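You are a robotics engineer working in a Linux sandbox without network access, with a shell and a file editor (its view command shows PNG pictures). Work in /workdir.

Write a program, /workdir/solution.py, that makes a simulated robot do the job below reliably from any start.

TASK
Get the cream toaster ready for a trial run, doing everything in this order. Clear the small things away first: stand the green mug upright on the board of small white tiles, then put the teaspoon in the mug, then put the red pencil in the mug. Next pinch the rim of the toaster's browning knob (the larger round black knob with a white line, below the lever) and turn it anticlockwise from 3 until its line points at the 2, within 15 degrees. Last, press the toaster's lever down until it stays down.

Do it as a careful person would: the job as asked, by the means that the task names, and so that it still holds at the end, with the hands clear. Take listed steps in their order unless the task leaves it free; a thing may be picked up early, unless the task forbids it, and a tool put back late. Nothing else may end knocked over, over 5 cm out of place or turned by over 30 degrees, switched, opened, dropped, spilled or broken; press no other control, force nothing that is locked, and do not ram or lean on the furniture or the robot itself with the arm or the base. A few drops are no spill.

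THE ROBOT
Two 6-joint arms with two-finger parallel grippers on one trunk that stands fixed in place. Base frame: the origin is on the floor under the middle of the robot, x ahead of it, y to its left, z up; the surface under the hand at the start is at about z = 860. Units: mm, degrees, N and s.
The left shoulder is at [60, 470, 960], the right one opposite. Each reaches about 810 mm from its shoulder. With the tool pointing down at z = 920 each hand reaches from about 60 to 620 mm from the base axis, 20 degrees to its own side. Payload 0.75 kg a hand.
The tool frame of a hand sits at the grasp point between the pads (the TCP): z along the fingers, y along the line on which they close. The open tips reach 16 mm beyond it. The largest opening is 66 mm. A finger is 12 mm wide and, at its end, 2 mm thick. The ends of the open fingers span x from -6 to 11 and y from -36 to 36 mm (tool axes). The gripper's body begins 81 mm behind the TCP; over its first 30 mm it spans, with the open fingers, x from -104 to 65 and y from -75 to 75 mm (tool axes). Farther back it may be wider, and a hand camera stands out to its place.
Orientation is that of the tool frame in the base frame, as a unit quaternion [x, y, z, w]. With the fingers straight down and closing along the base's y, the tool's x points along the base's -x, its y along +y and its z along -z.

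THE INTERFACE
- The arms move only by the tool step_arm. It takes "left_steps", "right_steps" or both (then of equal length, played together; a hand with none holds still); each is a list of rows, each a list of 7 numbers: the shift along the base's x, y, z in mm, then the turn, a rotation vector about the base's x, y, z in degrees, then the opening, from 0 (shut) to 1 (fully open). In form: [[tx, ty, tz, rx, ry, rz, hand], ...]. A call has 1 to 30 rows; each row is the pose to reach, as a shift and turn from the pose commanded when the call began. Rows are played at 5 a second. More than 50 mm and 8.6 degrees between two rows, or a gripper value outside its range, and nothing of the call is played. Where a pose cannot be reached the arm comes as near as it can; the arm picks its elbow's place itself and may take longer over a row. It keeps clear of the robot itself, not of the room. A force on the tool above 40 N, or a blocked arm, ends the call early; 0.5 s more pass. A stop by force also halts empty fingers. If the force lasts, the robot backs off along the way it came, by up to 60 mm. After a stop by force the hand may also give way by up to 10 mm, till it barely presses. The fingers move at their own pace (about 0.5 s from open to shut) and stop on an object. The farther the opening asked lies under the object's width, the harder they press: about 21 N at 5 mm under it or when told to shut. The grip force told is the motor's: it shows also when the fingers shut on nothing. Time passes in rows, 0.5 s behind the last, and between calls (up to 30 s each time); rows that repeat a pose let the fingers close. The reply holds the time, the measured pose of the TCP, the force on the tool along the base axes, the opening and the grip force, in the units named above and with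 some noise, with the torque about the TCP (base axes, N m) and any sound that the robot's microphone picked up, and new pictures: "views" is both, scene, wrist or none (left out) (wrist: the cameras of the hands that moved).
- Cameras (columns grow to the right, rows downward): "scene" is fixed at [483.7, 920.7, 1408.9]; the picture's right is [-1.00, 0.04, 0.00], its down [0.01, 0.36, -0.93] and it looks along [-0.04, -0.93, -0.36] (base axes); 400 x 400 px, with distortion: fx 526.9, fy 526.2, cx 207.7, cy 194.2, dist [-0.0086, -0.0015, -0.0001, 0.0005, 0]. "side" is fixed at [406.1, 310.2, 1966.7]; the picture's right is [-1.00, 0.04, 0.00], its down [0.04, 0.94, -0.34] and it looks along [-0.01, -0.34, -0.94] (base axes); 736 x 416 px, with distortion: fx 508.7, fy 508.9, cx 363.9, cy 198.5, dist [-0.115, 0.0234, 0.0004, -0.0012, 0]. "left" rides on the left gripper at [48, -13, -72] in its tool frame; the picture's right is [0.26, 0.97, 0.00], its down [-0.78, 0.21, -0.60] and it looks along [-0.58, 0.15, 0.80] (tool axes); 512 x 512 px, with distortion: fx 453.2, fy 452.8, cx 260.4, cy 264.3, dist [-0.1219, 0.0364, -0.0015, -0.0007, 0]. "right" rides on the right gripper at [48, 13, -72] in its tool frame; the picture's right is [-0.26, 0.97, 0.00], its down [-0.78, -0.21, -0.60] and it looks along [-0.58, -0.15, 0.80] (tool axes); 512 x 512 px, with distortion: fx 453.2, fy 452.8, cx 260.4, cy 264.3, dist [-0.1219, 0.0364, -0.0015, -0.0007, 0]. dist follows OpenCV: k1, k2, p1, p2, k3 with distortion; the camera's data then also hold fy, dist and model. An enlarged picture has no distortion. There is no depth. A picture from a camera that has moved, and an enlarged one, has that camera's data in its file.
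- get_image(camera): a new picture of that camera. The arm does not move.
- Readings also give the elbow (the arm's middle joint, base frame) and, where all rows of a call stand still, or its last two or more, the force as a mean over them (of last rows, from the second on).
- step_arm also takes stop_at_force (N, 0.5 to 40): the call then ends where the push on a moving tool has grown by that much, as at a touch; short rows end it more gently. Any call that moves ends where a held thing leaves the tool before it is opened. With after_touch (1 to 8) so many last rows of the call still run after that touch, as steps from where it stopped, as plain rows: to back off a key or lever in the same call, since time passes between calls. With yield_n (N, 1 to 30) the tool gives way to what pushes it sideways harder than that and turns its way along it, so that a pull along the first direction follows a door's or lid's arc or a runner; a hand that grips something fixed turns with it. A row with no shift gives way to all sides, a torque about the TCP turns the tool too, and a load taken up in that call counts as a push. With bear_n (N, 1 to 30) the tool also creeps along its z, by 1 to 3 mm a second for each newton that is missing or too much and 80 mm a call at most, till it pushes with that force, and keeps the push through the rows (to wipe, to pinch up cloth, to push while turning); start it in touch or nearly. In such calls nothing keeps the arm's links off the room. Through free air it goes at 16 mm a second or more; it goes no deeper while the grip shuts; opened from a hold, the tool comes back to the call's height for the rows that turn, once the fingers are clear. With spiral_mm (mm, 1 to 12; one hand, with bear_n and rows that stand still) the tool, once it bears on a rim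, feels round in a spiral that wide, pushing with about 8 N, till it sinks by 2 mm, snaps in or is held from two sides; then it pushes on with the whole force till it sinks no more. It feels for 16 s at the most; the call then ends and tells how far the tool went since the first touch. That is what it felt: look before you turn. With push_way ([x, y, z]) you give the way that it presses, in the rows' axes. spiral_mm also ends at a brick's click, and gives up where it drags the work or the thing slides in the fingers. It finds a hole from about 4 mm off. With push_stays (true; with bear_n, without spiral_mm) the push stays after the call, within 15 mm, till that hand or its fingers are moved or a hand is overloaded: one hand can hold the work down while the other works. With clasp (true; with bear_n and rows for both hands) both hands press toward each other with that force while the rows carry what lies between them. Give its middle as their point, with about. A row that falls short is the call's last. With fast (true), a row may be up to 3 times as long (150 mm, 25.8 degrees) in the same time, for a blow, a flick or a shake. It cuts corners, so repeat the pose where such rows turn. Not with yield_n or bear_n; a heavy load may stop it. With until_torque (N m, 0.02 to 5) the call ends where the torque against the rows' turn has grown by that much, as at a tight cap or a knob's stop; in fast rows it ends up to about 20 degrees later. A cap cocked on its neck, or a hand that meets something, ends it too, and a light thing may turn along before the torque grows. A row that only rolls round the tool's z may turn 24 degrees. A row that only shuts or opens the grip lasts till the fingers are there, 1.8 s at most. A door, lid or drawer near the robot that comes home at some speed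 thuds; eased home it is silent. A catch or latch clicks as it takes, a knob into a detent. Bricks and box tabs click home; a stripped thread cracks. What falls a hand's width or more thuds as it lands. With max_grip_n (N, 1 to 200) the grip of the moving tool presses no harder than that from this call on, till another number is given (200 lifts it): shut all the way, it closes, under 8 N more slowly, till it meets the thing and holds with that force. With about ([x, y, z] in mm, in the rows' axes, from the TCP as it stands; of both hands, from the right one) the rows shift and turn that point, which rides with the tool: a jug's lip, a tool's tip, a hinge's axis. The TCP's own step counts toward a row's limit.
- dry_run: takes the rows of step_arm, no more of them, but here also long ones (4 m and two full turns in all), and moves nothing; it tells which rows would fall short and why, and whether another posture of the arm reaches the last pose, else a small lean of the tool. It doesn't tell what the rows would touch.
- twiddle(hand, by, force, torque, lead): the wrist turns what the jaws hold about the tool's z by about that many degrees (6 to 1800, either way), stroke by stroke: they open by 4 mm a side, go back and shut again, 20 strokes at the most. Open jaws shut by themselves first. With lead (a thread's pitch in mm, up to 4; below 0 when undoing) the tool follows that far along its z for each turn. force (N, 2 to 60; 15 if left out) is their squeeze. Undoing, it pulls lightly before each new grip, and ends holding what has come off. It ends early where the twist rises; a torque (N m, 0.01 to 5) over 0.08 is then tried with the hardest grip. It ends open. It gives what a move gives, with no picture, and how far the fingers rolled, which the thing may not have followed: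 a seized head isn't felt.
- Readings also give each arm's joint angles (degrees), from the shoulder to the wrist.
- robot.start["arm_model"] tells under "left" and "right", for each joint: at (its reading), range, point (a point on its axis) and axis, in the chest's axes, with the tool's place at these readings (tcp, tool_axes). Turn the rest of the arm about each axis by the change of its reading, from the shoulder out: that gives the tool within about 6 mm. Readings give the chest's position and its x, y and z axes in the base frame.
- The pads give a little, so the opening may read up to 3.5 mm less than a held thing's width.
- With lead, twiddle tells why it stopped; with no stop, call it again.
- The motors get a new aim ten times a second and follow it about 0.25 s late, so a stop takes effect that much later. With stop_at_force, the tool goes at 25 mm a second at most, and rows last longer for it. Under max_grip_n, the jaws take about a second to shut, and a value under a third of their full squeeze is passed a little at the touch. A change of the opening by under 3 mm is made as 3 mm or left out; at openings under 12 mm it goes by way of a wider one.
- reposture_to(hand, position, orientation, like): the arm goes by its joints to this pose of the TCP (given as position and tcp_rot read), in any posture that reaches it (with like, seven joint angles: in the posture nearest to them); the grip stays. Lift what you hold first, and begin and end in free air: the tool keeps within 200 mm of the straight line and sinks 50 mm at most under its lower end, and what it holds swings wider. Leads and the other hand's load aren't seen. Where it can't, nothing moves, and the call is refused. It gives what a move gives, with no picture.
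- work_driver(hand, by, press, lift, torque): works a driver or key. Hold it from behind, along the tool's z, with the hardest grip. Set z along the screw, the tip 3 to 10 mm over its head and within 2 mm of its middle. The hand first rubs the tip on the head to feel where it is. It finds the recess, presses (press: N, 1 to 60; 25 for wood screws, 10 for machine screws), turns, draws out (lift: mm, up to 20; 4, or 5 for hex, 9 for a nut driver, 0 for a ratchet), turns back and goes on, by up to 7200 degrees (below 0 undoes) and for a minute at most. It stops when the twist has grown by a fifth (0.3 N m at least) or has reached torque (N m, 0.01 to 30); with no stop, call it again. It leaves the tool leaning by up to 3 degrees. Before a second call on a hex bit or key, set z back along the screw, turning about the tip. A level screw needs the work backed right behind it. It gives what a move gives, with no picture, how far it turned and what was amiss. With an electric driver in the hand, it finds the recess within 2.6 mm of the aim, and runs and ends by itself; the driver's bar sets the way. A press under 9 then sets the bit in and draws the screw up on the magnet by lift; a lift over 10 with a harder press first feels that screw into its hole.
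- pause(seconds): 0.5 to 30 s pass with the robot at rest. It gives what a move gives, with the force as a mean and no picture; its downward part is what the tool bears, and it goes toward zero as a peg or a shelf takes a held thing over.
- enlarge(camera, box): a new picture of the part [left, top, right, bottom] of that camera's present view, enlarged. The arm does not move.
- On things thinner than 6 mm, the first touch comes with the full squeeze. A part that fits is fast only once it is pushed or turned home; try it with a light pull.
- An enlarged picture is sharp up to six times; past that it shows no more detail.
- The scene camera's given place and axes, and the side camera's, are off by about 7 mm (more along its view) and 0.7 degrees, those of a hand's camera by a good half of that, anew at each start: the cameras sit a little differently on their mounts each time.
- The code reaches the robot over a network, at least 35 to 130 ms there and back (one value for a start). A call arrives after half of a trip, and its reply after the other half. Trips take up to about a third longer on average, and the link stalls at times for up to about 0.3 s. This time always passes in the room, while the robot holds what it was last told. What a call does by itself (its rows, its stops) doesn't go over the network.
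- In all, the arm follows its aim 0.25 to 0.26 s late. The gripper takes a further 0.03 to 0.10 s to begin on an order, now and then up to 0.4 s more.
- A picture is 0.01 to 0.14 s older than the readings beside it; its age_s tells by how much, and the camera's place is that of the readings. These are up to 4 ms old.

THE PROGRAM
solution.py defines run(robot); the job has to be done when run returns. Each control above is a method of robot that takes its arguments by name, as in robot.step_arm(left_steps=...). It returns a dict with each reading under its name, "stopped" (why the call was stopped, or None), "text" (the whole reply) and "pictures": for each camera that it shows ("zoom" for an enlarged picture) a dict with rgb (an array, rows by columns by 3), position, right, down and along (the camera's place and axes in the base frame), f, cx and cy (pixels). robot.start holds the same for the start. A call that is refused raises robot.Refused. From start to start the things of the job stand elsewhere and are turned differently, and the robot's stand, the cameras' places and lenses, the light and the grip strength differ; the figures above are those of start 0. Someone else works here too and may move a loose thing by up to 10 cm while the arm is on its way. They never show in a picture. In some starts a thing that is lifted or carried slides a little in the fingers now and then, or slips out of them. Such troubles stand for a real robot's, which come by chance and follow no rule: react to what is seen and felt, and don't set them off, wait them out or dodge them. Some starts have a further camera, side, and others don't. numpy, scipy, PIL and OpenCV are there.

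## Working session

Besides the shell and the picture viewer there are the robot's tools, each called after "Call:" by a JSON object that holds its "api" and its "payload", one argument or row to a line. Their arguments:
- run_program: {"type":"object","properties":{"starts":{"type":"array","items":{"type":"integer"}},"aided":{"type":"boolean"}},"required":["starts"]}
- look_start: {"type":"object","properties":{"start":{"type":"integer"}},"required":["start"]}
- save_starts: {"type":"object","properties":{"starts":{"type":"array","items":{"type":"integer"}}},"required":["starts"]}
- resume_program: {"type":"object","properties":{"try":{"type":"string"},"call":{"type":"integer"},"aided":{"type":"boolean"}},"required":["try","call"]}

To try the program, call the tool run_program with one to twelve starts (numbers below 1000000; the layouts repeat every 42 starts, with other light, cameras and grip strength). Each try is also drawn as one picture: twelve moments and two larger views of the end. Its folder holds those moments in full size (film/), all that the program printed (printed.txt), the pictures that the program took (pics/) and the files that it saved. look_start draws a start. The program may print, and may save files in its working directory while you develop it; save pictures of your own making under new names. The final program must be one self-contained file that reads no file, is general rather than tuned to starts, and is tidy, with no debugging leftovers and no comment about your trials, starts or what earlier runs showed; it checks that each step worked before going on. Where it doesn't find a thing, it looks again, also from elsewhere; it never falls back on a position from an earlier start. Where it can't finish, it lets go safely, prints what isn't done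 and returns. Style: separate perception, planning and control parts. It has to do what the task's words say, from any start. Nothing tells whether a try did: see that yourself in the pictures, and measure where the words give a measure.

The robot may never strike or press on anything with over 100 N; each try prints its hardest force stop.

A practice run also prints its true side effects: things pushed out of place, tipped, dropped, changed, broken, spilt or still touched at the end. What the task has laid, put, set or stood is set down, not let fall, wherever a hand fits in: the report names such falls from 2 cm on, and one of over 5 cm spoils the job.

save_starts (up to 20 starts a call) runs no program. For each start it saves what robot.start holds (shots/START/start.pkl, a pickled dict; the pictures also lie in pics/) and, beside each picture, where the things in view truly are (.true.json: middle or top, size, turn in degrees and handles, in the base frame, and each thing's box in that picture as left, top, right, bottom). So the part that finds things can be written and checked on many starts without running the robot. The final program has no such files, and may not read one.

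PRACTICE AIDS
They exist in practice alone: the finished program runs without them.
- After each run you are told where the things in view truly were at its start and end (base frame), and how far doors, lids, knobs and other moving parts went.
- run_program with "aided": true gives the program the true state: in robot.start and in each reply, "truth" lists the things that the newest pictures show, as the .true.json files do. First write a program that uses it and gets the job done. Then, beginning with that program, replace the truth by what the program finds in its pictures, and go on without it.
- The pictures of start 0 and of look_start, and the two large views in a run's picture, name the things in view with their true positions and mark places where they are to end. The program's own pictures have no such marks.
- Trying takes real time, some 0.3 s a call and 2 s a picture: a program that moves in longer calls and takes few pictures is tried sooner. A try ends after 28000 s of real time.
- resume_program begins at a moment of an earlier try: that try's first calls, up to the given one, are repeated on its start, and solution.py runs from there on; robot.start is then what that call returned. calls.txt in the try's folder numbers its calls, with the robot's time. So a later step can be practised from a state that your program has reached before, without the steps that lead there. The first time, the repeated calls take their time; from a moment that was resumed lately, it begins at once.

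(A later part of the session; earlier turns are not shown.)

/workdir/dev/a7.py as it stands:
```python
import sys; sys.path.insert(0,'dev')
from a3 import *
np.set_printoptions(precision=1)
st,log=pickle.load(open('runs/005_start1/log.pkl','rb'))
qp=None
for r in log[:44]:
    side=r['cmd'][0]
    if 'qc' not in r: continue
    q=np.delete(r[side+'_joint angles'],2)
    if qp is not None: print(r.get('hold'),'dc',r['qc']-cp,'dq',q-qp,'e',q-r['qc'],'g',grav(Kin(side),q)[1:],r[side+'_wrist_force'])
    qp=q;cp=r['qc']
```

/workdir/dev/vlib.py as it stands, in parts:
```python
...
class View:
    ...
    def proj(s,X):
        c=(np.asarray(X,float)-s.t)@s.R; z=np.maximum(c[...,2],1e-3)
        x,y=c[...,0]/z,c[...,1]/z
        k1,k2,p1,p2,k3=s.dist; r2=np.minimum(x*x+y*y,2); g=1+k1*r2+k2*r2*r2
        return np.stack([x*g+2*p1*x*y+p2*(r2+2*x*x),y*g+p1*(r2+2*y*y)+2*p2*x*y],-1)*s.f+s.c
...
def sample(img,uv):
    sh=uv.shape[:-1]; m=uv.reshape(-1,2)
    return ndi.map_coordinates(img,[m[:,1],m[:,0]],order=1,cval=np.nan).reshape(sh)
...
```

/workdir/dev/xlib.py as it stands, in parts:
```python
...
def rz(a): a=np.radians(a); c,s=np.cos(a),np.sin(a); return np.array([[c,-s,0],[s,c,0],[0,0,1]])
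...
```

```bash
cd /workdir && python dev/a7.py | cut -c1-190
```

```text
1 dc [0. 0. 0. 0. 0. 0.] dq [-0.2 -0.1  0.1  0.1  0.   0. ] e [-0.1  1.5 -0.2  0.1  0.4  0.2] g [3.2 4.2 0.  0.4 0. ] [11.7, -1.1, 12.3]
5 dc [0. 0. 0. 0. 0. 0.] dq [ 0.   0.   0.   0.   0.  -0.1] e [-0.1  1.5 -0.2  0.1  0.4  0.1] g [3.2 4.2 0.  0.4 0. ] [10.5, -1.1, 9.6]
1 dc [ 3.4  4.7  2.7 -2.5  2.6 -2.7] dq [ 3.1  3.   2.9 -2.3  2.  -2.7] e [-0.4 -0.2  0.   0.3 -0.2  0.1] g [ 3.6  4.3  0.1  0.3 -0. ] [1.2, 1.4, 5.9]
3 dc [0. 0. 0. 0. 0. 0.] dq [0.  0.  0.  0.  0.1 0. ] e [-0.4 -0.2  0.   0.3 -0.1  0.1] g [ 3.6  4.3  0.1  0.3 -0. ] [0.1, 0.9, 4.3]
0 dc [ 3.4 -4.7 -4.1 -4.2  2.6 -2.5] dq [ 3.3 -3.2 -3.2 -4.1  2.5 -2.4] e [-0.4  1.3  0.9  0.4 -0.3  0.2] g [ 3.1  4.1  0.1  0.3 -0. ] [1.1, 0.1, -8.5]
3 dc [0. 0. 0. 0. 0. 0.] dq [ 0.1  0.  -0.2  0.   0.1  0. ] e [-0.3  1.3  0.7  0.4 -0.2  0.2] g [ 3.1  4.1  0.1  0.3 -0. ] [3.3, 1.1, -7.4]
1 dc [ 1.  -0.9  0.7 -0.8  0.8 -1. ] dq [ 1.3 -0.6  0.  -1.2  1.1 -0.8] e [-0.   1.6 -0.   0.   0.1  0.4] g [ 3.   4.1  0.1  0.3 -0. ] [9.0, 0.5, 3.5]
1 dc [ 0.4 -0.6  0.4  0.5  0.5  0.4] dq [ 0.4 -0.7  0.3  0.4  0.4 -0.2] e [-0.   1.5 -0.2 -0.1  0.  -0.2] g [ 2.9  4.1  0.1  0.3 -0. ] [11.1, 0.2, 10.1]
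1 dc [-0.6 -0.6  0.5 -0.5 -0.3 -0.6] dq [-0.3 -0.7  0.5 -0.3  0.  -0.5] e [ 0.2  1.3 -0.2  0.1  0.3 -0.1] g [ 2.8  4.1  0.1  0.3 -0. ] [11.6, -2.9, 12.4]
2 dc [-2.2 -2.6  2.6  2.4 -3.5  2.1] dq [-2.4 -2.5  2.5  2.2 -3.3  2.2] e [ 0.1  1.5 -0.3 -0.1  0.5 -0.1] g [ 2.5  4.1  0.1  0.4 -0. ] [10.1, -1.9, 12.8]
1 dc [-1.   0.9  0.8  0.8 -0.8  0.9] dq [-0.8  0.   0.9  0.7 -0.8  0.8] e [ 0.2  0.6 -0.2 -0.2  0.5 -0.1] g [ 2.6  4.2  0.1  0.4 -0. ] [3.0, -1.2, 10.0]
1 dc [-0.4  0.3 -0.3  0.2 -0.2  0.2] dq [-0.6  0.   0.   0.5 -0.4  0. ] e [-0.   0.2  0.1  0.   0.3 -0.3] g [ 2.6  4.2  0.1  0.4 -0. ] [-1.0, -1.2, 2.9]
1 dc [-2.9 -2.8 -3.3  3.2 -2.  -3.3] dq [-2.7 -1.8 -2.4  3.  -2.  -2.6] e [ 0.2  1.2  1.  -0.2  0.3  0.4] g [ 2.3  4.1  0.   0.5 -0. ] [0.7, -0.7, -6.9]
1 dc [-2.7  1.8  1.9  3.4 -3.5  3.1] dq [-2.6  0.5  0.6  3.4 -3.3  2.8] e [ 0.2 -0.1 -0.3 -0.2  0.5  0.1] g [ 2.5  4.2 -0.   0.5  0. ] [0.5, -1.4, 9.1]
1 dc [  6.5  34.4 -17.   -2.6 -16.3  43.4] dq [  6.2  34.7 -16.1  -2.3 -16.1  43. ] e [-0.1  0.2  0.6  0.1  0.7 -0.3] g [6.9 4.6 0.1 0.4 0. ] [-17.1, 1.5, -9.4]
5 dc [0. 0. 0. 0. 0. 0.] dq [ 0.1  0.1 -0.2  0.  -0.1  0. ] e [ 0.   0.3  0.4  0.1  0.6 -0.3] g [6.9 4.6 0.1 0.4 0. ] [-15.5, 2.0, -7.3]
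1 dc [ 2.8  4.3  3.6  4.3 -2.7 -3.7] dq [ 2.8  4.3  3.1  4.  -2.9 -3.2] e [-0.   0.3 -0.1 -0.2  0.4  0.2] g [7.4 4.6 0.1 0.4 0. ] [3.6, -0.8, 7.3]
3 dc [0. 0. 0. 0. 0. 0.] dq [ 0.   0.   0.2  0.1 -0.1  0. ] e [-0.   0.3  0.1 -0.1  0.3  0.2] g [7.4 4.6 0.1 0.4 0. ] [4.0, -0.4, 6.6]
0 dc [ 3.2  2.8 -4.2 -4.  -3.6  3.9] dq [ 3.2  2.6 -3.4 -3.8 -3.5  3.5] e [-0.   0.1  0.9  0.1  0.4 -0.2] g [7.7 4.6 0.1 0.4 0. ] [-20.1, 4.1, -6.4]
3 dc [0. 0. 0. 0. 0. 0.] dq [ 0.   0.   0.   0.  -0.3  0. ] e [-0.   0.1  0.9  0.1  0.1 -0.2] g [7.7 4.6 0.1 0.4 0. ] [-11.9, 2.5, -3.4]
1 dc [ 1.   0.8 -1.2 -1.1  1.  -1. ] dq [ 0.8  0.8 -1.2 -0.8  0.8 -0.6] e [-0.2  0.1  0.9  0.3 -0.2  0.2] g [7.8 4.6 0.1 0.4 0. ] [-18.4, 4.5, -8.0]
1 dc [ 0.4  0.5 -0.6  0.3 -0.4  0.5] dq [ 0.5  0.5 -0.6 -0.1 -0.1  0. ] e [-0.1  0.2  0.9 -0.1  0.1 -0.3] g [7.9 4.6 0.1 0.4 0. ] [-15.0, 4.0, -3.8]
1 dc [-0.3  0.3  0.6  0.4 -0.6 -0.5] dq [ 0.   0.2  0.   0.3 -0.8  0. ] e [ 0.2  0.   0.3 -0.2 -0.1  0.2] g [7.9 4.6 0.1 0.4 0. ] [0.6, -0.9, 6.3]
2 dc [ 2.4  2.5 -3.3 -2.9 -3.3 -2.5] dq [ 2.   2.9 -3.1 -2.5 -3.  -2.5] e [-0.1  0.4  0.5  0.2  0.2  0.2] g [8.2 4.7 0.2 0.5 0. ] [-2.9, 1.2, 2.5]
1 dc [ 1.1 -0.8  0.8 -1.1 -0.6 -0.8] dq [ 1.1  0.   0.3 -1.1 -0.6 -0.9] e [-0.2  1.2  0.1  0.3  0.2  0. ] g [8.2 4.7 0.2 0.5 0. ] [10.1, -2.0, 6.0]
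1 dc [ 0.4  0.3  0.3 -0.3 -0.3 -0.4] dq [ 0.3  0.   0.1 -0.2 -0.2 -0.5] e [-0.2  0.9 -0.1  0.4  0.3 -0.1] g [8.2 4.7 0.2 0.5 0. ] [8.1, -1.3, 6.6]
1 dc [-3.4 -3.3  1.9 -1.8 -2.  -3.4] dq [-3.1 -1.5  1.7 -2.1 -1.7 -3.4] e [ 0.1  2.8 -0.3  0.1  0.5 -0.1] g [8.1 4.7 0.2 0.5 0. ] [24.1, -5.2, 6.6]
1 dc [-2.8 -2.7  3.  -3.4 -2.6 -3.5] dq [-2.8 -3.   3.1 -3.1 -2.8 -3.5] e [ 0.1  2.5 -0.2  0.4  0.3 -0.2] g [7.8 4.7 0.2 0.6 0. ] [24.2, -5.2, 7.0]
1 dc [ -9.7  15.4 -40.8  29.6   4.9 -88.8] dq [ -9.6  13.4 -40.3  28.7   5.2 -88.2] e [ 0.2  0.5  0.3 -0.5  0.6  0.4] g [ 8.8  4.4 -0.3  0.7 -0.1] [-28.2, -1.2, -18.6]
5 dc [0. 0. 0. 0. 0. 0.] dq [-0.1  0.  -0.1  0.   0.   0. ] e [ 0.1  0.5  0.2 -0.5  0.6  0.4] g [ 8.8  4.4 -0.3  0.8 -0.1] [-25.6, -1.2, -16.6]
1 dc [ 3.9 -3.   2.4 -4.  -4.5 -4.1] dq [ 3.6 -0.6  2.1 -3.4 -4.4 -4.4] e [-0.2  2.9 -0.1  0.1  0.7  0.1] g [ 8.8  4.5 -0.3  0.8 -0.1] [21.3, -0.2, 7.8]
3 dc [0. 0. 0. 0. 0. 0.] dq [ 0.1 -0.1  0.  -0.1 -0.1  0. ] e [-0.1  2.8 -0.1 -0.   0.6  0.1] g [ 8.8  4.5 -0.3  0.8 -0.1] [9.9, 0.5, -0.6]
0 dc [-3.5 -4.7  3.1 -4.5 -3.1 -4.3] dq [-3.2 -4.6  3.  -4.5 -3.  -4.4] e [ 0.2  2.9 -0.2 -0.   0.7  0.1] g [ 8.4  4.4 -0.2  0.8 -0.1] [22.9, -0.3, 11.1]
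3 dc [0. 0. 0. 0. 0. 0.] dq [-0.1 -0.1  0.   0.   0.   0. ] e [ 0.1  2.8 -0.2 -0.   0.7  0.1] g [ 8.4  4.4 -0.2  0.8 -0.1] [14.4, -0.4, 4.8]
1 dc [ 0.9 -0.6  1.1  1.1  1.1  0.7] dq [ 0.6 -0.8  1.5  0.8  0.4  0.5] e [-0.2  2.6  0.2 -0.3  0.  -0.2] g [ 8.3  4.5 -0.3  0.8 -0.1] [31.7, 0.3, 17.8]
1 dc [ 0.5  0.3 -0.4 -0.4 -0.3  0.4] dq [ 0.6 -0.1  0.  -0.3  0.2  0.7] e [-0.1  2.1  0.6 -0.2  0.5  0.1] g [ 8.3  4.5 -0.3  0.8 -0.1] [-5.5, 0.7, -12.2]
1 dc [-0.5 -0.4 -0.4 -0.6  0.5 -0.6] dq [-0.4  0.  -0.1 -0.1 -0.1 -0.9] e [-0.   2.5  0.9  0.2 -0.  -0.2] g [ 8.3  4.5 -0.3  0.8 -0.1] [7.3, -0.7, -2.3]
2 dc [ 2.9 -3.2 -2.8 -2.7  2.1  2.9] dq [ 2.9 -3.3 -2.7 -3.   2.   3. ] e [-0.   2.4  1.  -0.  -0.1 -0.1] g [ 7.7  4.3 -0.2  0.8 -0.1] [1.6, 0.1, -9.6]
1 dc [-0.8 -1.2  1.1 -0.9 -0.8 -0.8] dq [-0.6 -1.2  0.5 -1.  -0.4 -0.5] e [ 0.2  2.4  0.4 -0.1  0.3  0.1] g [ 7.6  4.2 -0.2  0.9 -0.1] [8.2, -0.8, 0.2]
1 dc [ 0.3  0.3  0.2  0.2  0.3 -0.4] dq [ 0.1 -0.1 -0.2  0.1  0.6 -0.3] e [-0.   2.   0.  -0.2  0.6  0.2] g [ 7.6  4.2 -0.2  0.9 -0.1] [-7.6, 0.6, -13.8]
1 dc [-2.2 -2.9 -2.   2.3 -2.4  2.4] dq [-2.1 -3.1 -0.6  2.5 -3.   1.7] e [ 0.1  1.9  1.5 -0.   0.  -0.5] g [ 7.1  4.1 -0.2  0.9 -0.1] [-0.5, -1.8, -9.6]
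1 dc [ 2.2  2.7  3.3  3.5 -1.9 -2.4] dq [ 2.4  0.3  3.1  2.8 -2.4 -1.5] e [ 0.3 -0.5  1.3 -0.8 -0.5  0.3] g [ 7.3  4.2 -0.2  0.9 -0.1] [1.3, 0.6, 6.9]
1 dc [-13.7  -2.3  19.5 -54.1 -20.9 186. ] dq [ -13.9    0.5   18.   126.9 -100.5    5.6] e [   0.1    2.3   -0.2  180.2  -80.1 -180.1] g [ 7.9  4.7  0.5 -0.7  0.2] [17.4, 2.2, 6.8]
```

```bash
cd /workdir && python - <<'E'
import json
t=json.load(open('shots/0/pics/000_scene.true.json'))
print(json.dumps(t)[:1800])
E
cat > dev/a10.py <<'E'
import sys; sys.path.insert(0,'dev')
from vlib import *
import json,glob
np.set_printoptions(precision=2,suppress=True)
def truth(s):
    T={}
    for f in glob.glob(f'shots/{s}/pics/*.true.json'):
        j=json.load(open(f)); j=j if isinstance(j,list) else j.get('things',j)
        for t in j: T[t['name']]=t
    return T
def col(v,P):
    uv=v.proj(P); c=np.stack([sample(v.rgb[...,i].astype('f4'),uv) for i in range(3)],-1); c=c[np.isfinite(c[:,0])]
    if len(c)<len(P)*.6: return [np.nan]*3
    r,g,b=np.median(c,0)+4; return [np.log(r/b),np.log(g*g/r/b)/2,g]
O={}
for s in range(40):
    st=pickle.load(open(f'shots/{s}/start.pkl','rb')); T=truth(s)
    for cam in('scene','side'):
        v=View(st['pictures'][cam]); b=T['tile sample board']; c=np.array(b['centre'])
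        rng=np.random.default_rng(0)
        O.setdefault((cam,'tile'),[]).append(col(v,(np.array([[i*77,j*59,11] for i in(-1,1) for j in(-1,1)]*10)+rng.uniform(-15,15,(40,3))*[1,1,0])@rz(b['yaw']).T+c))
        O.setdefault((cam,'wood'),[]).append(col(v,np.c_[rng.uniform(350,560,200),rng.uniform(-150,0,200)+c[1]-150,np.full(200,860)]))
        O.setdefault((cam,'toaster'),[]).append(col(v,np.array(T['toaster browning dial']['centre'])+[141,115,100]+rng.uniform(-30,30,(40,3))*[1,0,1]))
    for cam in('left','right'):
        im=st['pictures'][cam]['rgb'].reshape(-1,3)+4.; u=np.log(im[:,0]/im[:,2]); w=np.log(im[:,1]**2/im[:,0]/im[:,2])/2
        m=(u>.3)&(u<.9)&(abs(w-.04)<.08)&(im[:,1]>80); O.setdefault((cam,'wood'),[]).append([np.median(u[m]),np.median(w[m]),np.median(im[m,1])])
for k,a in O.items(): print(k,*np.nanpercentile(a,[0,10,50,90,100],axis=0).T)
for cam in('scene','side'): print(np.nanpercentile(np.array(O[cam,'wood'])-O[cam,'tile'],[0,10,50,90,100],axis=0).T)
E
python dev/a10.py
```

```text
{"time_s": 0.0, "things": [{"name": "mug", "centre": [608.0, -30.0, 907.0], "size": [116.0, 78.0, 95.0], "yaw": -161.0, "tilt": 0, "foot_top_z": [860.0, 955.0], "handles": [[557.0, -48.0, 915.0]], "box": [86, 228, 146, 287]}, {"name": "tile sample board", "centre": [397.0, 157.0, 871.0], "size": [240.0, 180.0, 22.0], "yaw": -178.0, "tilt": 0, "foot_top_z": [860.0, 882.0], "box": [161, 287, 314, 366]}, {"name": "teaspoon", "centre": [337.0, -170.0, 867.0], "size": [140.0, 29.0, 14.0], "yaw": 61.0, "tilt": 0, "foot_top_z": [860.0, 874.0], "handles": [[328.0, -187.0, 867.0]], "box": [229, 230, 256, 253]}, {"name": "pencil", "centre": [482.0, -306.0, 864.0], "size": [172.0, 8.0, 8.0], "yaw": -5.0, "tilt": 0, "foot_top_z": [860.0, 868.0], "box": [152, 218, 214, 221]}, {"name":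 "toaster browning dial", "centre": [551.0, -219.0, 898.0], "handles": [[551.0, -219.0, 898.0]], "moves": "turns", "axis": [1.0, 0.0, 0.0], "pivot": [557.0, -219.0, 898.0], "now": 100.0, "shut_open": [0.0, 250.0], "box": [148, 216, 153, 227]}, {"name": "toaster lever", "centre": [661.0, -189.0, 986.0], "handles": [[542.0, -189.0, 1023.0]], "moves": "slides", "axis": [0.0, 0.0, -1.0], "now": -0.0, "shut_open": [0.0, 76.0], "box": [146, 173, 156, 182]}, {"name": "marked panel", "centre": [420.0, 401.0, 875.0], "size": [240.0, 180.0, 30.0], "yaw": -90.0, "tilt": 0, "foot_top_z": [860.0, 890.0], "box": [162, 360, 295, 402]}, {"name": "MDF panel", "centre": [420.0, 691.0, 875.0], "size": [240.0, 180.0, 30.0], "yaw": -90.0, "tilt": 0, "foot_top_z": [860.0, 890.0]}, {"name": "toaster cancel button", "centre": [555.0, -159.0, 898.0], "handles": [[553.0, -159.0, 898.0]], "moves": "slides", "axis": [1.0, 0.0, 0.0], "now": -0.0, "shut_open": [0.0, 2.0]}, {"name": "sanding block", "centre": [620.0, 540.0, 875.0], "Traceback (most recent call last):
  File "/workdir/dev/a10.py", line 23, in <module>
    O.setdefault((cam,'toaster'),[]).append(col(v,np.array(T['toaster browning dial']['centre'])+[141,115,100]+rng.uniform(-30,30,(40,3))*[1,0,1]))
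                                                           ~^^^^^^^^^^^^^^^^^^^^^^^^^
KeyError: 'toaster browning dial'
```

```bash
cd /workdir && sed -i "s/^        O.setdefault((cam,'toaster')/        if 'toaster browning dial' in T: O.setdefault((cam,'toaster')/" dev/a10.py && python dev/a10.py; cat stats0.py; python stats0.py | cut -c1-220
```

```text
('scene', 'tile') [-0.05 -0.    0.07  0.16  0.17] [-0.01  0.    0.02  0.04  0.04] [184.54 197.09 211.79 243.54 254.83]
('scene', 'wood') [0.3  0.36 0.43 0.55 0.6 ] [0.04 0.05 0.06 0.09 0.11] [124.84 135.16 148.03 174.44 184.81]
('scene', 'toaster') [0.03 0.09 0.15 0.26 0.3 ] [0.01 0.02 0.04 0.06 0.06] [176.72 186.67 215.32 242.5  259.  ]
('side', 'tile') [-0.07  0.    0.06  0.14  0.3 ] [-0.02 -0.    0.02  0.03  0.05] [ 94.   200.1  219.59 254.65 259.  ]
('side', 'wood') [0.31 0.36 0.43 0.56 0.69] [-0.    0.04  0.06  0.08  0.1 ] [124.63 136.06 155.34 184.23 195.64]
('side', 'toaster') [0.04 0.13 0.19 0.47 0.59] [-0.01  0.03  0.04  0.06  0.09] [101.54 116.88 203.7  237.09 245.71]
('left', 'wood') [0.34 0.38 0.46 0.55 0.61] [-0.    0.03  0.05  0.07  0.09] [122.  128.9 145.  165.2 191. ]
('right', 'wood') [0.36 0.37 0.44 0.5  0.56] [0.02 0.03 0.05 0.07 0.09] [ 97.  112.9 145.  170.1 185. ]
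[[  0.32   0.35   0.37   0.4    0.43]
 [  0.03   0.04   0.04   0.06   0.09]
 [-89.01 -75.02 -65.96 -56.38 -47.58]]
[[  0.35   0.35   0.37   0.4    0.48]
 [ -0.     0.03   0.04   0.05   0.07]
 [-82.79 -77.22 -68.32 -58.93  90.03]]
import json,glob,pickle,sys
for s in range(40):
    T={}
    for f in glob.glob(f'shots/{s}/pics/*.true.json'):
        for t in json.load(open(f))['things']: T.setdefault(t['name'],{}).update(t)
    st=pickle.load(open(f'shots/{s}/start.pkl','rb'))
    def d(n):
        t=T.get(n)
        if not t: return n+' none'
        return f"{[int(x) for x in t['centre']]} y{t.get('yaw')}"
    k=T.get('toaster browning dial',dict(centre=None,axis=None,now=None))
    print(s,'mug',d('mug'),T['mug']['size'],T['mug']['tilt'],'board',d('tile sample board'),'sp',d('teaspoon'),'pen',d('pencil'),'dial',k['centre'],k['axis'],k['now'],'lev',T['toaster lever']['handles'][0])
for s in range(40):
    st=pickle.load(open(f'shots/{s}/start.pkl','rb'))
    T={}
    for f in glob.glob(f'shots/{s}/pics/*.true.json'):
        for t in json.load(open(f))['things']: T.setdefault(t['name'],{}).update(t)
    print(s,st['left_position'],st['right_position'],st['pictures']['scene']['position'],st['pictures']['side']['position'], len(T), T['teaspoon']['size'],T['pencil']['size'],T['tile sample board']['size'], T['mug']['foot_top_z'])
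0 mug [608, -30, 907] y-161.0 [116.0, 78.0, 95.0] 0 board [397, 157, 871] y-178.0 sp [337, -170, 867] y61.0 pen [482, -306, 864] y-5.0 dial [551.0, -219.0, 898.0] [1.0, 0.0, 0.0] 100.0 lev [542.0, -189.0, 1023.0]
1 mug [626, 150, 907] y2.0 [116.0, 78.0, 95.0] 0 board [412, 313, 871] y102.0 sp [392, 104, 867] y39.0 pen [382, -160, 864] y51.0 dial [514.0, -30.0, 898.0] [1.0, 0.0, 0.0] 100.0 lev [504.0, 0.0, 1023.0]
2 mug [677, 162, 907] y0.0 [116.0, 78.0, 95.0] 0 board [425, 310, 871] y172.0 sp [528, -63, 867] y103.0 pen [411, -128, 864] y35.0 dial [602.0, -60.0, 898.0] [1.0, 0.0, 0.0] 100.0 lev [592.0, -30.0, 1023.0]
3 mug [612, 41, 907] y-3.0 [116.0, 78.0, 95.0] 0 board [373, 206, 871] y-93.0 sp [471, -29, 867] y146.0 pen [455, -263, 864] y162.0 dial [552.0, -156.0, 898.0] [1.0, 0.0, 0.0] 100.0 lev [542.0, -126.0, 1023.0]
4 mug [604, 103, 907] y-111.0 [116.0, 78.0, 95.0] 0 board [420, 236, 871] y-90.0 sp [366, -41, 867] y27.0 pen [361, -242, 864] y-164.0 dial [552.0, -94.0, 898.0] [1.0, 0.0, 0.0] 100.0 lev [542.0, -64.0, 1023.0]
5 mug [752, 201, 907] y-81.0 [116.0, 78.0, 95.0] 0 board [433, 341, 871] y-96.0 sp [436, 68, 867] y20.0 pen [448, -98, 864] y15.0 dial None None None lev [592.0, 34.0, 1023.0]
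6 mug [602, 82, 907] y29.0 [116.0, 78.0, 95.0] 0 board [359, 217, 871] y-88.0 sp [438, 23, 867] y25.0 pen [422, -166, 864] y47.0 dial [552.0, -120.0, 898.0] [1.0, 0.0, 0.0] 100.0 lev [542.0, -90.0, 1023.0]
7 mug [672, 126, 907] y-83.0 [116.0, 78.0, 95.0] 0 board [430, 264, 871] y8.0 sp [517, 38, 867] y66.0 pen [469, -91, 864] y7.0 dial [602.0, -79.0, 898.0] [1.0, 0.0, 0.0] 100.0 lev [592.0, -49.0, 1023.0]
8 mug [520, 120, 907] y99.0 [116.0, 78.0, 95.0] 0 board [350, 250, 871] y-90.0 sp [406, -88, 867] y-96.0 pen [318, -232, 864] y57.0 dial [481.0, -80.0, 898.0] [1.0, 0.0, 0.0] 100.0 lev [472.0, -50.0, 1023.0]
9 mug [714, 221, 907] y-74.0 [116.0, 78.0, 95.0] 0 board [398, 342, 871] y64.0 sp [450, 111, 867] y-172.0 pen [412, -91, 864] y136.0 dial [591.0, 20.0, 898.0] [1.0, 0.0, 0.0] 100.0 lev [581.0, 50.0, 1023.0]
10 mug [627, 145, 907] y-4.0 [116.0, 78.0, 95.0] 0 board [420, 302, 871] y-90.0 sp [328, 54, 867] y-36.0 pen [417, -76, 864] y29.0 dial [552.0, -28.0, 898.0] [1.0, 0.0, 0.0] 100.0 lev [542.0, 2.0, 1023.0]
11 mug [668, 177, 907] y-25.0 [116.0, 78.0, 95.0] 0 board [421, 301, 871] y-91.0 sp [408, 39, 867] y65.0 pen [414, -155, 864] y-66.0 dial [525.0, -30.0, 898.0] [1.0, 0.0, 0.0] 100.0 lev [515.0, 0.0, 1023.0]
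12 mug [634, 171, 907] y87.0 [116.0, 78.0, 95.0] 0 board [420, 306, 871] y-90.0 sp [384, 81, 867] y94.0 pen [475, -4, 864] y-99.0 dial [552.0, -24.0, 898.0] [1.0, 0.0, 0.0] 100.0 lev [542.0, 6.0, 1023.0]
13 mug [559, 97, 907] y-163.0 [116.0, 78.0, 95.0] 0 board [378, 241, 871] y-87.0 sp [339, -12, 867] y-145.0 pen [416, -235, 864] y145.0 dial [552.0, -92.0, 898.0] [1.0, 0.0, 0.0] 100.0 lev [542.0, -62.0, 1023.0]
14 mug [665, 204, 907] y-101.0 [116.0, 78.0, 95.0] 0 board [372, 335, 871] y94.0 sp [335, 94, 867] y-176.0 pen [544, -130, 864] y4.0 dial [552.0, 5.0, 898.0] [1.0, 0.0, 0.0] 100.0 lev [542.0, 35.0, 1023.0]
15 mug [636, 111, 907] y165.0 [116.0, 78.0, 95.0] 0 board [384, 250, 871] y-90.0 sp [343, -7, 867] y-76.0 pen [484, -121, 864] y103.0 dial [515.0, -80.0, 898.0] [1.0, 0.0, 0.0] 100.0 lev [506.0, -50.0, 1023.0]
16 mug [619, 94, 907] y15.0 [116.0, 78.0, 95.0] 0 board [371, 248, 871] y6.0 sp [414, 27, 867] y133.0 pen [458, -196, 864] y-82.0 dial [552.0, -109.0, 898.0] [1.0, 0.0, 0.0] 100.0 lev [542.0, -79.0, 1023.0]
17 mug [610, 110, 907] y28.0 [116.0, 78.0, 95.0] 0 board [384, 250, 871] y-90.0 sp [328, 33, 867] y59.0 pen [481, -182, 864] y15.0 dial [515.0, -80.0, 898.0] [1.0, 0.0, 0.0] 100.0 lev [506.0, -50.0, 1023.0]
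18 mug [613, 148, 907] y-1.0 [116.0, 78.0, 95.0] 0 board [380, 250, 871] y-90.0 sp [344, -4, 867] y-91.0 pen [455, -239, 864] y76.0 dial [511.0, -80.0, 898.0] [1.0, 0.0, 0.0] 100.0 lev [502.0, -50.0, 1023.0]
19 mug [617, 168, 907] y27.0 [116.0, 78.0, 95.0] 0 board [387, 226, 871] y-90.0 sp [375, 48, 867] y19.0 pen [363, -145, 864] y14.0 dial [514.0, -30.0, 898.0] [1.0, 0.0, 0.0] 100.0 lev [504.0, 0.0, 1023.0]
20 mug [613, 183, 907] y24.0 [116.0, 78.0, 95.0] 0 board [372, 286, 871] y0.0 sp [429, -7, 867] y-125.0 pen [360, -137, 864] y34.0 dial [552.0, -20.0, 898.0] [1.0, 0.0, 0.0] 100.0 lev [542.0, 10.0, 1023.0]
21 mug [648, 122, 907] y169.0 [116.0, 78.0, 95.0] 0 board [410, 272, 871] y95.0 sp [406, 36, 867] y150.0 pen [494, -209, 864] y41.0 dial [573.0, -80.0, 898.0] [1.0, 0.0, 0.0] 100.0 lev [563.0, -50.0, 1023.0]
22 mug [643, 125, 907] y-146.0 [116.0, 78.0, 95.0] 0 board [401, 289, 871] y10.0 sp [444, 7, 867] y103.0 pen [405, -221, 864] y-152.0 dial [552.0, -69.0, 898.0] [1.0, 0.0, 0.0] 100.0 lev [542.0, -39.0, 1023.0]
23 mug [737, 170, 907] y10.0 [116.0, 78.0, 95.0] 0 board [470, 305, 871] y-90.0 sp [395, 102, 867] y91.0 pen [475, -206, 864] y22.0 dial [602.0, -25.0, 898.0] [1.0, 0.0, 0.0] 100.0 lev [592.0, 5.0, 1023.0]
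24 mug [573, 125, 907] y31.0 [116.0, 78.0, 95.0] 0 board [353, 250, 871] y-90.0 sp [323, -87, 867] y-87.0 pen [367, -238, 864] y90.0 dial [484.0, -80.0, 898.0] [1.0, 0.0, 0.0] 100.0 lev [475.0, -50.0, 1023.0]
25 mug [618, 101, 907] y-110.0 [116.0, 78.0, 95.0] 0 board [366, 166, 871] y-90.0 sp [391, -103, 867] y134.0 pen [370, -197, 864] y-10.0 dial [552.0, -95.0, 898.0] [1.0, 0.0, 0.0] 100.0 lev [542.0, -65.0, 1023.0]
26 mug [653, 162, 907] y148.0 [116.0, 78.0, 95.0] 0 board [394, 331, 871] y-4.0 sp [415, 36, 867] y-17.0 pen [396, -131, 864] y143.0 dial [552.0, -32.0, 898.0] [1.0, 0.0, 0.0] 100.0 lev [542.0, -2.0, 1023.0]
27 mug [596, 19, 907] y159.0 [116.0, 78.0, 95.0] 0 board [438, 201, 871] y-174.0 sp [318, -87, 867] y77.0 pen [367, -233, 864] y-146.0 dial [552.0, -171.0, 898.0] [1.0, 0.0, 0.0] 100.0 lev [542.0, -141.0, 1023.0]
28 mug [580, 121, 907] y82.0 [116.0, 78.0, 95.0] 0 board [388, 250, 871] y-90.0 sp [373, 27, 867] y110.0 pen [356, -124, 864] y37.0 dial [520.0, -80.0, 898.0] [1.0, 0.0, 0.0] 100.0 lev [510.0, -50.0, 1023.0]
29 mug [650, 203, 907] y-162.0 [116.0, 78.0, 95.0] 0 board [379, 347, 871] y-5.0 sp [389, 102, 867] y168.0 pen [429, -86, 864] y-129.0 dial [552.0, -8.0, 898.0] [1.0, 0.0, 0.0] 100.0 lev [542.0, 22.0, 1023.0]
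30 mug [630, 84, 907] y-93.0 [116.0, 78.0, 95.0] 0 board [357, 218, 871] y-92.0 sp [456, -29, 867] y121.0 pen [336, -118, 864] y114.0 dial [551.0, -125.0, 898.0] [1.0, 0.0, 0.0] 100.0 lev [542.0, -95.0, 1023.0]
31 mug [600, 39, 907] y27.0 [116.0, 78.0, 95.0] 0 board [402, 181, 871] y93.0 sp [363, -54, 867] y-168.0 pen [370, -306, 864] y-168.0 dial [552.0, -167.0, 898.0] [1.0, 0.0, 0.0] 100.0 lev [542.0, -137.0, 1023.0]
32 mug [593, -63, 907] y169.0 [116.0, 78.0, 95.0] 0 board [411, 61, 871] y-88.0 sp [400, -157, 867] y104.0 pen [486, -310, 864] y89.0 dial [551.0, -280.0, 898.0] [1.0, 0.0, 0.0] 100.0 lev [542.0, -250.0, 1023.0]
33 mug [556, 131, 907] y90.0 [116.0, 78.0, 95.0] 0 board [356, 250, 871] y-90.0 sp [332, 83, 867] y171.0 pen [414, -240, 864] y-96.0 dial [488.0, -80.0, 898.0] [1.0, 0.0, 0.0] 100.0 lev [478.0, -50.0, 1023.0]
34 mug [661, 116, 907] y-91.0 [116.0, 78.0, 95.0] 0 board [420, 252, 871] y-90.0 sp [330, 12, 867] y52.0 pen [428, -211, 864] y-148.0 dial [552.0, -78.0, 898.0] [1.0, 0.0, 0.0] 100.0 lev [542.0, -48.0, 1023.0]
35 mug [612, 143, 907] y-3.0 [116.0, 78.0, 95.0] 0 board [389, 266, 871] y25.0 sp [346, 4, 867] y-40.0 pen [476, -38, 864] y72.0 dial [514.0, -80.0, 898.0] [1.0, 0.0, 0.0] 100.0 lev [505.0, -50.0, 1023.0]
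36 mug [668, 225, 907] y-159.0 [116.0, 78.0, 95.0] 0 board [420, 366, 871] y-90.0 sp [330, 114, 867] y-29.0 pen [420, -161, 864] y-149.0 dial [552.0, 36.0, 898.0] [1.0, 0.0, 0.0] 100.0 lev [542.0, 66.0, 1023.0]
37 mug [683, 210, 907] y-89.0 [116.0, 78.0, 95.0] 0 board [369, 370, 871] y1.0 sp [456, 35, 867] y-159.0 pen [350, -119, 864] y-160.0 dial [552.0, 10.0, 898.0] [1.0, 0.0, 0.0] 100.0 lev [542.0, 40.0, 1023.0]
38 mug [666, -76, 907] y82.0 [116.0, 78.0, 95.0] 0 board [411, 83, 871] y165.0 sp [487, -143, 867] y104.0 pen [456, -327, 864] y-121.0 dial [551.0, -277.0, 898.0] [1.0, 0.0, 0.0] 100.0 lev [542.0, -247.0, 1023.0]
39 mug [622, -64, 907] y-16.0 [116.0, 78.0, 95.0] 0 board [380, 16, 871] y-71.0 sp [355, -240, 867] y121.0 pen [404, -395, 864] y40.0 dial [552.0, -253.0, 898.0] [1.0, 0.0, 0.0] 100.0 lev [542.0, -223.0, 1023.0]
0 [300.9, 470.2, 1175.2] [271.9, -227.0, 1180.4] [ 483.7  920.7 1408.9] [ 406.1  310.2 1966.7] 10 [140.0, 29.0, 14.0] [172.0, 8.0, 8.0] [240.0, 180.0, 22.0] [860.0, 955.0]
1 [289.6, 204.3, 1180.4] [300.6, -469.6, 1158.0] [ -82.2 1128.6 1487. ] [ 442.1 -371.3 1981.3] 7 [140.0, 29.0, 14.0] [172.0, 8.0, 8.0] [240.0, 180.0, 22.0] [860.0, 955.0]
2 [243.7, 667.2, 1173.1] [300.4, -470.3, 1158.1] [ 477.5 1105.3 1420.8] [ 515.6  491.  2073.5] 8 [140.0, 29.0, 14.0] [172.0, 8.0, 8.0] [240.0, 180.0, 22.0] [860.0, 955.0]
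3 [300.5, 469.2, 1179.1] [264.4, -120.1, 1179.2] [ 509.9  894.3 1445.3] [ 584.6  385.8 1907.8] 9 [140.0, 29.0, 14.0] [172.0, 8.0, 8.0] [240.0, 180.0, 22.0] [860.0, 955.0]
4 [260.7, 127.8, 1179.5] [267.4, -113.4, 1179.2] [ 395.6  884.9 1224.3] [ 590.8   20.2 1927.2] 7 [140.0, 29.0, 14.0] [172.0, 8.0, 8.0] [240.0, 180.0, 22.0] [860.0, 955.0]
5 [222.5, 685.6, 1171.4] [300.8, -470.1, 1158.6] [ 854.9 1817.5 1650.2] [ 558.5  534.7 2087.9] 6 [140.0, 29.0, 14.0] [172.0, 8.0, 8.0] [240.0, 180.0, 22.0] [860.0, 955.0]
6 [300.0, 470.6, 1176.1] [271.4, -104.6, 1179.1] [ 704.3 1218.2 1490.2] [ 559.8  402.8 1887.7] 8 [140.0, 29.0, 14.0] [172.0, 8.0, 8.0] [240.0, 180.0, 22.0] [860.0, 955.0]
7 [307.1, 177.1, 1179.7] [300.4, -469.9, 1158.1] [ 576.3  799.6 1435.1] [ 664.4 -282.1 1964.7] 6 [140.0, 29.0, 14.0] [172.0, 8.0, 8.0] [240.0, 180.0, 22.0] [860.0, 955.0]
8 [260.9, 127.4, 1179.9] [254.8, -139.0, 1179.7] [ 507.8 1130.9 1562.9] [ 443.2  -22.7 1942.7] 9 [140.0, 29.0, 14.0] [172.0, 8.0, 8.0] [240.0, 180.0, 22.0] [860.0, 955.0]
9 [279.9, 218.2, 1180.5] [300.7, -470.1, 1158.4] [ 183.6  902.5 1356.6] [ 492.8 -105.9 2058.6] 7 [140.0, 29.0, 14.0] [172.0, 8.0, 8.0] [240.0, 180.0, 22.0] [860.0, 955.0]
10 [232.6, 677.2, 1173.3] [300.8, -470.2, 1158.6] [ 657.3 1083.7 1426.7] [ 370.1  -64.7 2136.4] 8 [140.0, 29.0, 14.0] [172.0, 8.0, 8.0] [240.0, 180.0, 22.0] [860.0, 955.0]
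11 [232.4, 678.4, 1172.2] [300.5, -469.8, 1158.3] [ 396.3 1094.5 1481.5] [ 219.6  179.5 2130. ] 8 [140.0, 29.0, 14.0] [172.0, 8.0, 8.0] [240.0, 180.0, 22.0] [860.0, 955.0]
12 [280.1, 216.9, 1180.6] [300.7, -470.4, 1158.2] [ 101.2  800.3 1427.7] [ 347.9   58.3 2030.6] 6 [140.0, 29.0, 14.0] [172.0, 8.0, 8.0] [240.0, 180.0, 22.0] [860.0, 955.0]
13 [263.0, 124.5, 1179.9] [267.4, -114.2, 1179.4] [ 574.9  788.1 1434. ] [ 662.    54.2 1892.5] 7 [140.0, 29.0, 14.0] [172.0, 8.0, 8.0] [240.0, 180.0, 22.0] [860.0, 955.0]
14 [275.1, 223.3, 1180.5] [300.6, -470.7, 1158.5] [ 405.5  878.5 1457.9] [ 579.4 -162.7 2022. ] 6 [140.0, 29.0, 14.0] [172.0, 8.0, 8.0] [240.0, 180.0, 22.0] [860.0, 955.0]
15 [253.3, 658.5, 1172.9] [260.1, -128.7, 1180.1] [ 746.4 1040.7 1414.3] [ 282.1  337.4 2010.6] 9 [140.0, 29.0, 14.0] [172.0, 8.0, 8.0] [240.0, 180.0, 22.0] [860.0, 955.0]
16 [300.4, 470.3, 1178.6] [257.9, -134.3, 1180.1] [ 561.7  898.7 1416.8] [ 576.8  357.3 1917.3] 8 [140.0, 29.0, 14.0] [172.0, 8.0, 8.0] [240.0, 180.0, 22.0] [860.0, 955.0]
17 [252.4, 658.9, 1169.3] [259.7, -128.8, 1180.0] [ 652.  1063.4 1414. ] [ 429.3  466.5 1992.2] 8 [140.0, 29.0, 14.0] [172.0, 8.0, 8.0] [240.0, 180.0, 22.0] [860.0, 955.0]
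18 [270.5, 106.2, 1179.0] [268.8, -109.9, 1179.6] [ 378.7 1142.2 1545.5] [ 320.4  -46.8 1944.2] 7 [140.0, 29.0, 14.0] [172.0, 8.0, 8.0] [240.0, 180.0, 22.0] [860.0, 955.0]
19 [237.1, 673.3, 1172.8] [300.5, -470.2, 1158.7] [ 786.3 1364.1 1569.7] [ 376.6   18.3 2138. ] 8 [140.0, 29.0, 14.0] [172.0, 8.0, 8.0] [240.0, 180.0, 22.0] [860.0, 955.0]
20 [235.2, 675.1, 1174.8] [300.2, -470.1, 1158.5] [ 669.  1410.  1520.6] [ 311.   264.5 2124.8] 8 [140.0, 29.0, 14.0] [172.0, 8.0, 8.0] [240.0, 180.0, 22.0] [860.0, 955.0]
21 [251.5, 660.9, 1172.6] [267.2, -113.7, 1179.7] [ 526.9 1097.9 1412.6] [ 595.3  456.8 2003.9] 9 [140.0, 29.0, 14.0] [172.0, 8.0, 8.0] [240.0, 180.0, 22.0] [860.0, 955.0]
22 [259.6, 130.2, 1179.8] [300.8, -470.0, 1158.4] [ 575.3  829.2 1422.6] [ 679.3  135.3 1981. ] 7 [140.0, 29.0, 14.0] [172.0, 8.0, 8.0] [240.0, 180.0, 22.0] [860.0, 955.0]
23 [235.4, 675.2, 1173.4] [300.5, -470.5, 1158.6] [ 446.1 1437.5 1616.6] [ 725.3   48.  2154. ] 8 [140.0, 29.0, 14.0] [172.0, 8.0, 8.0] [240.0, 180.0, 22.0] [860.0, 955.0]
24 [262.0, 649.3, 1170.9] [268.8, -108.6, 1179.4] [ -67.  1027.2 1236. ] [ 430.2  496.  2013.7] 10 [140.0, 29.0, 14.0] [172.0, 8.0, 8.0] [240.0, 180.0, 22.0] [860.0, 955.0]
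25 [272.0, 103.5, 1178.8] [300.9, -470.0, 1158.1] [ 339.   769.9 1258. ] [ 658.6 -186.  1928.2] 6 [140.0, 29.0, 14.0] [172.0, 8.0, 8.0] [240.0, 180.0, 22.0] [860.0, 955.0]
26 [297.6, 192.9, 1180.3] [300.7, -470.2, 1158.0] [ -59.7 1091.1 1541.7] [ 718.4 -242.  1968.2] 6 [140.0, 29.0, 14.0] [172.0, 8.0, 8.0] [240.0, 180.0, 22.0] [860.0, 955.0]
27 [300.6, 470.2, 1182.7] [303.6, -184.3, 1180.0] [ 471.7  948.  1373.4] [ 398.8  280.9 1974.9] 10 [140.0, 29.0, 14.0] [172.0, 8.0, 8.0] [240.0, 180.0, 22.0] [860.0, 955.0]
28 [264.8, 119.9, 1179.4] [300.3, -470.2, 1158.4] [ 616.4  810.4 1327.6] [ 262.   186.9 1976. ] 6 [140.0, 29.0, 14.0] [172.0, 8.0, 8.0] [240.0, 180.0, 22.0] [860.0, 955.0]
29 [280.9, 216.0, 1180.2] [300.1, -469.7, 1158.8] [ 203.   847.6 1442.2] [ 225.8   31.9 2025.9] 6 [140.0, 29.0, 14.0] [172.0, 8.0, 8.0] [240.0, 180.0, 22.0] [860.0, 955.0]
30 [301.0, 470.3, 1174.7] [262.2, -125.4, 1179.7] [ 642.2 1274.1 1395.4] [ 304.5  420.4 1896.3] 8 [140.0, 29.0, 14.0] [172.0, 8.0, 8.0] [240.0, 180.0, 22.0] [860.0, 955.0]
31 [300.2, 469.8, 1172.7] [296.5, -193.7, 1179.6] [ 414.7  973.5 1277.2] [ 433.1  -88.2 1998.8] 9 [140.0, 29.0, 14.0] [172.0, 8.0, 8.0] [240.0, 180.0, 22.0] [860.0, 955.0]
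32 [300.5, 470.4, 1177.3] [296.7, -295.0, 1181.0] [ 667.7  899.6 1341.7] [ 396.3  289.6 1991.6] 10 [140.0, 29.0, 14.0] [172.0, 8.0, 8.0] [240.0, 180.0, 22.0] [860.0, 955.0]
33 [300.6, 470.3, 1175.0] [270.5, -105.3, 1179.8] [ 601.6  903.  1338.1] [ 463.2   -9.  2338.3] 11 [140.0, 29.0, 14.0] [172.0, 8.0, 8.0] [240.0, 180.0, 22.0] [860.0, 955.0]
34 [252.4, 659.8, 1173.3] [300.4, -470.2, 1158.4] [ 767.6  994.3 1508.5] [ 296.5 -162.2 2098.3] 8 [140.0, 29.0, 14.0] [172.0, 8.0, 8.0] [240.0, 180.0, 22.0] [860.0, 955.0]
35 [243.3, 667.8, 1173.9] [267.4, -113.5, 1179.2] [ 585.5 1117.3 1357.8] [ 291.   440.5 1971.6] 9 [140.0, 29.0, 14.0] [172.0, 8.0, 8.0] [240.0, 180.0, 22.0] [860.0, 955.0]
36 [268.7, 231.4, 1180.2] [300.2, -469.8, 1158.4] [ 613.8  918.8 1379.5] [ 643.3 -327.  1981.9] 7 [140.0, 29.0, 14.0] [172.0, 8.0, 8.0] [240.0, 180.0, 22.0] [860.0, 955.0]
37 [285.7, 210.3, 1180.6] [300.5, -469.9, 1157.9] [ 501.2  939.3 1242.5] [ 553.9 -507.7 2294.8] 6 [140.0, 29.0, 14.0] [172.0, 8.0, 8.0] [240.0, 180.0, 22.0] [860.0, 955.0]
38 [300.7, 469.9, 1178.4] [308.6, -282.9, 1181.0] [ 699.1 1202.9 1560.1] [ 410.8  381.2 2330.3] 10 [140.0, 29.0, 14.0] [172.0, 8.0, 8.0] [240.0, 180.0, 22.0] [860.0, 955.0]
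39 [300.8, 469.6, 1177.7] [270.4, -228.6, 1180.7] [ 639.5  910.3 1351.9] [ 637.9  292.9 1987.7] 10 [140.0, 29.0, 14.0] [172.0, 8.0, 8.0] [240.0, 180.0, 22.0] [860.0, 955.0]
```

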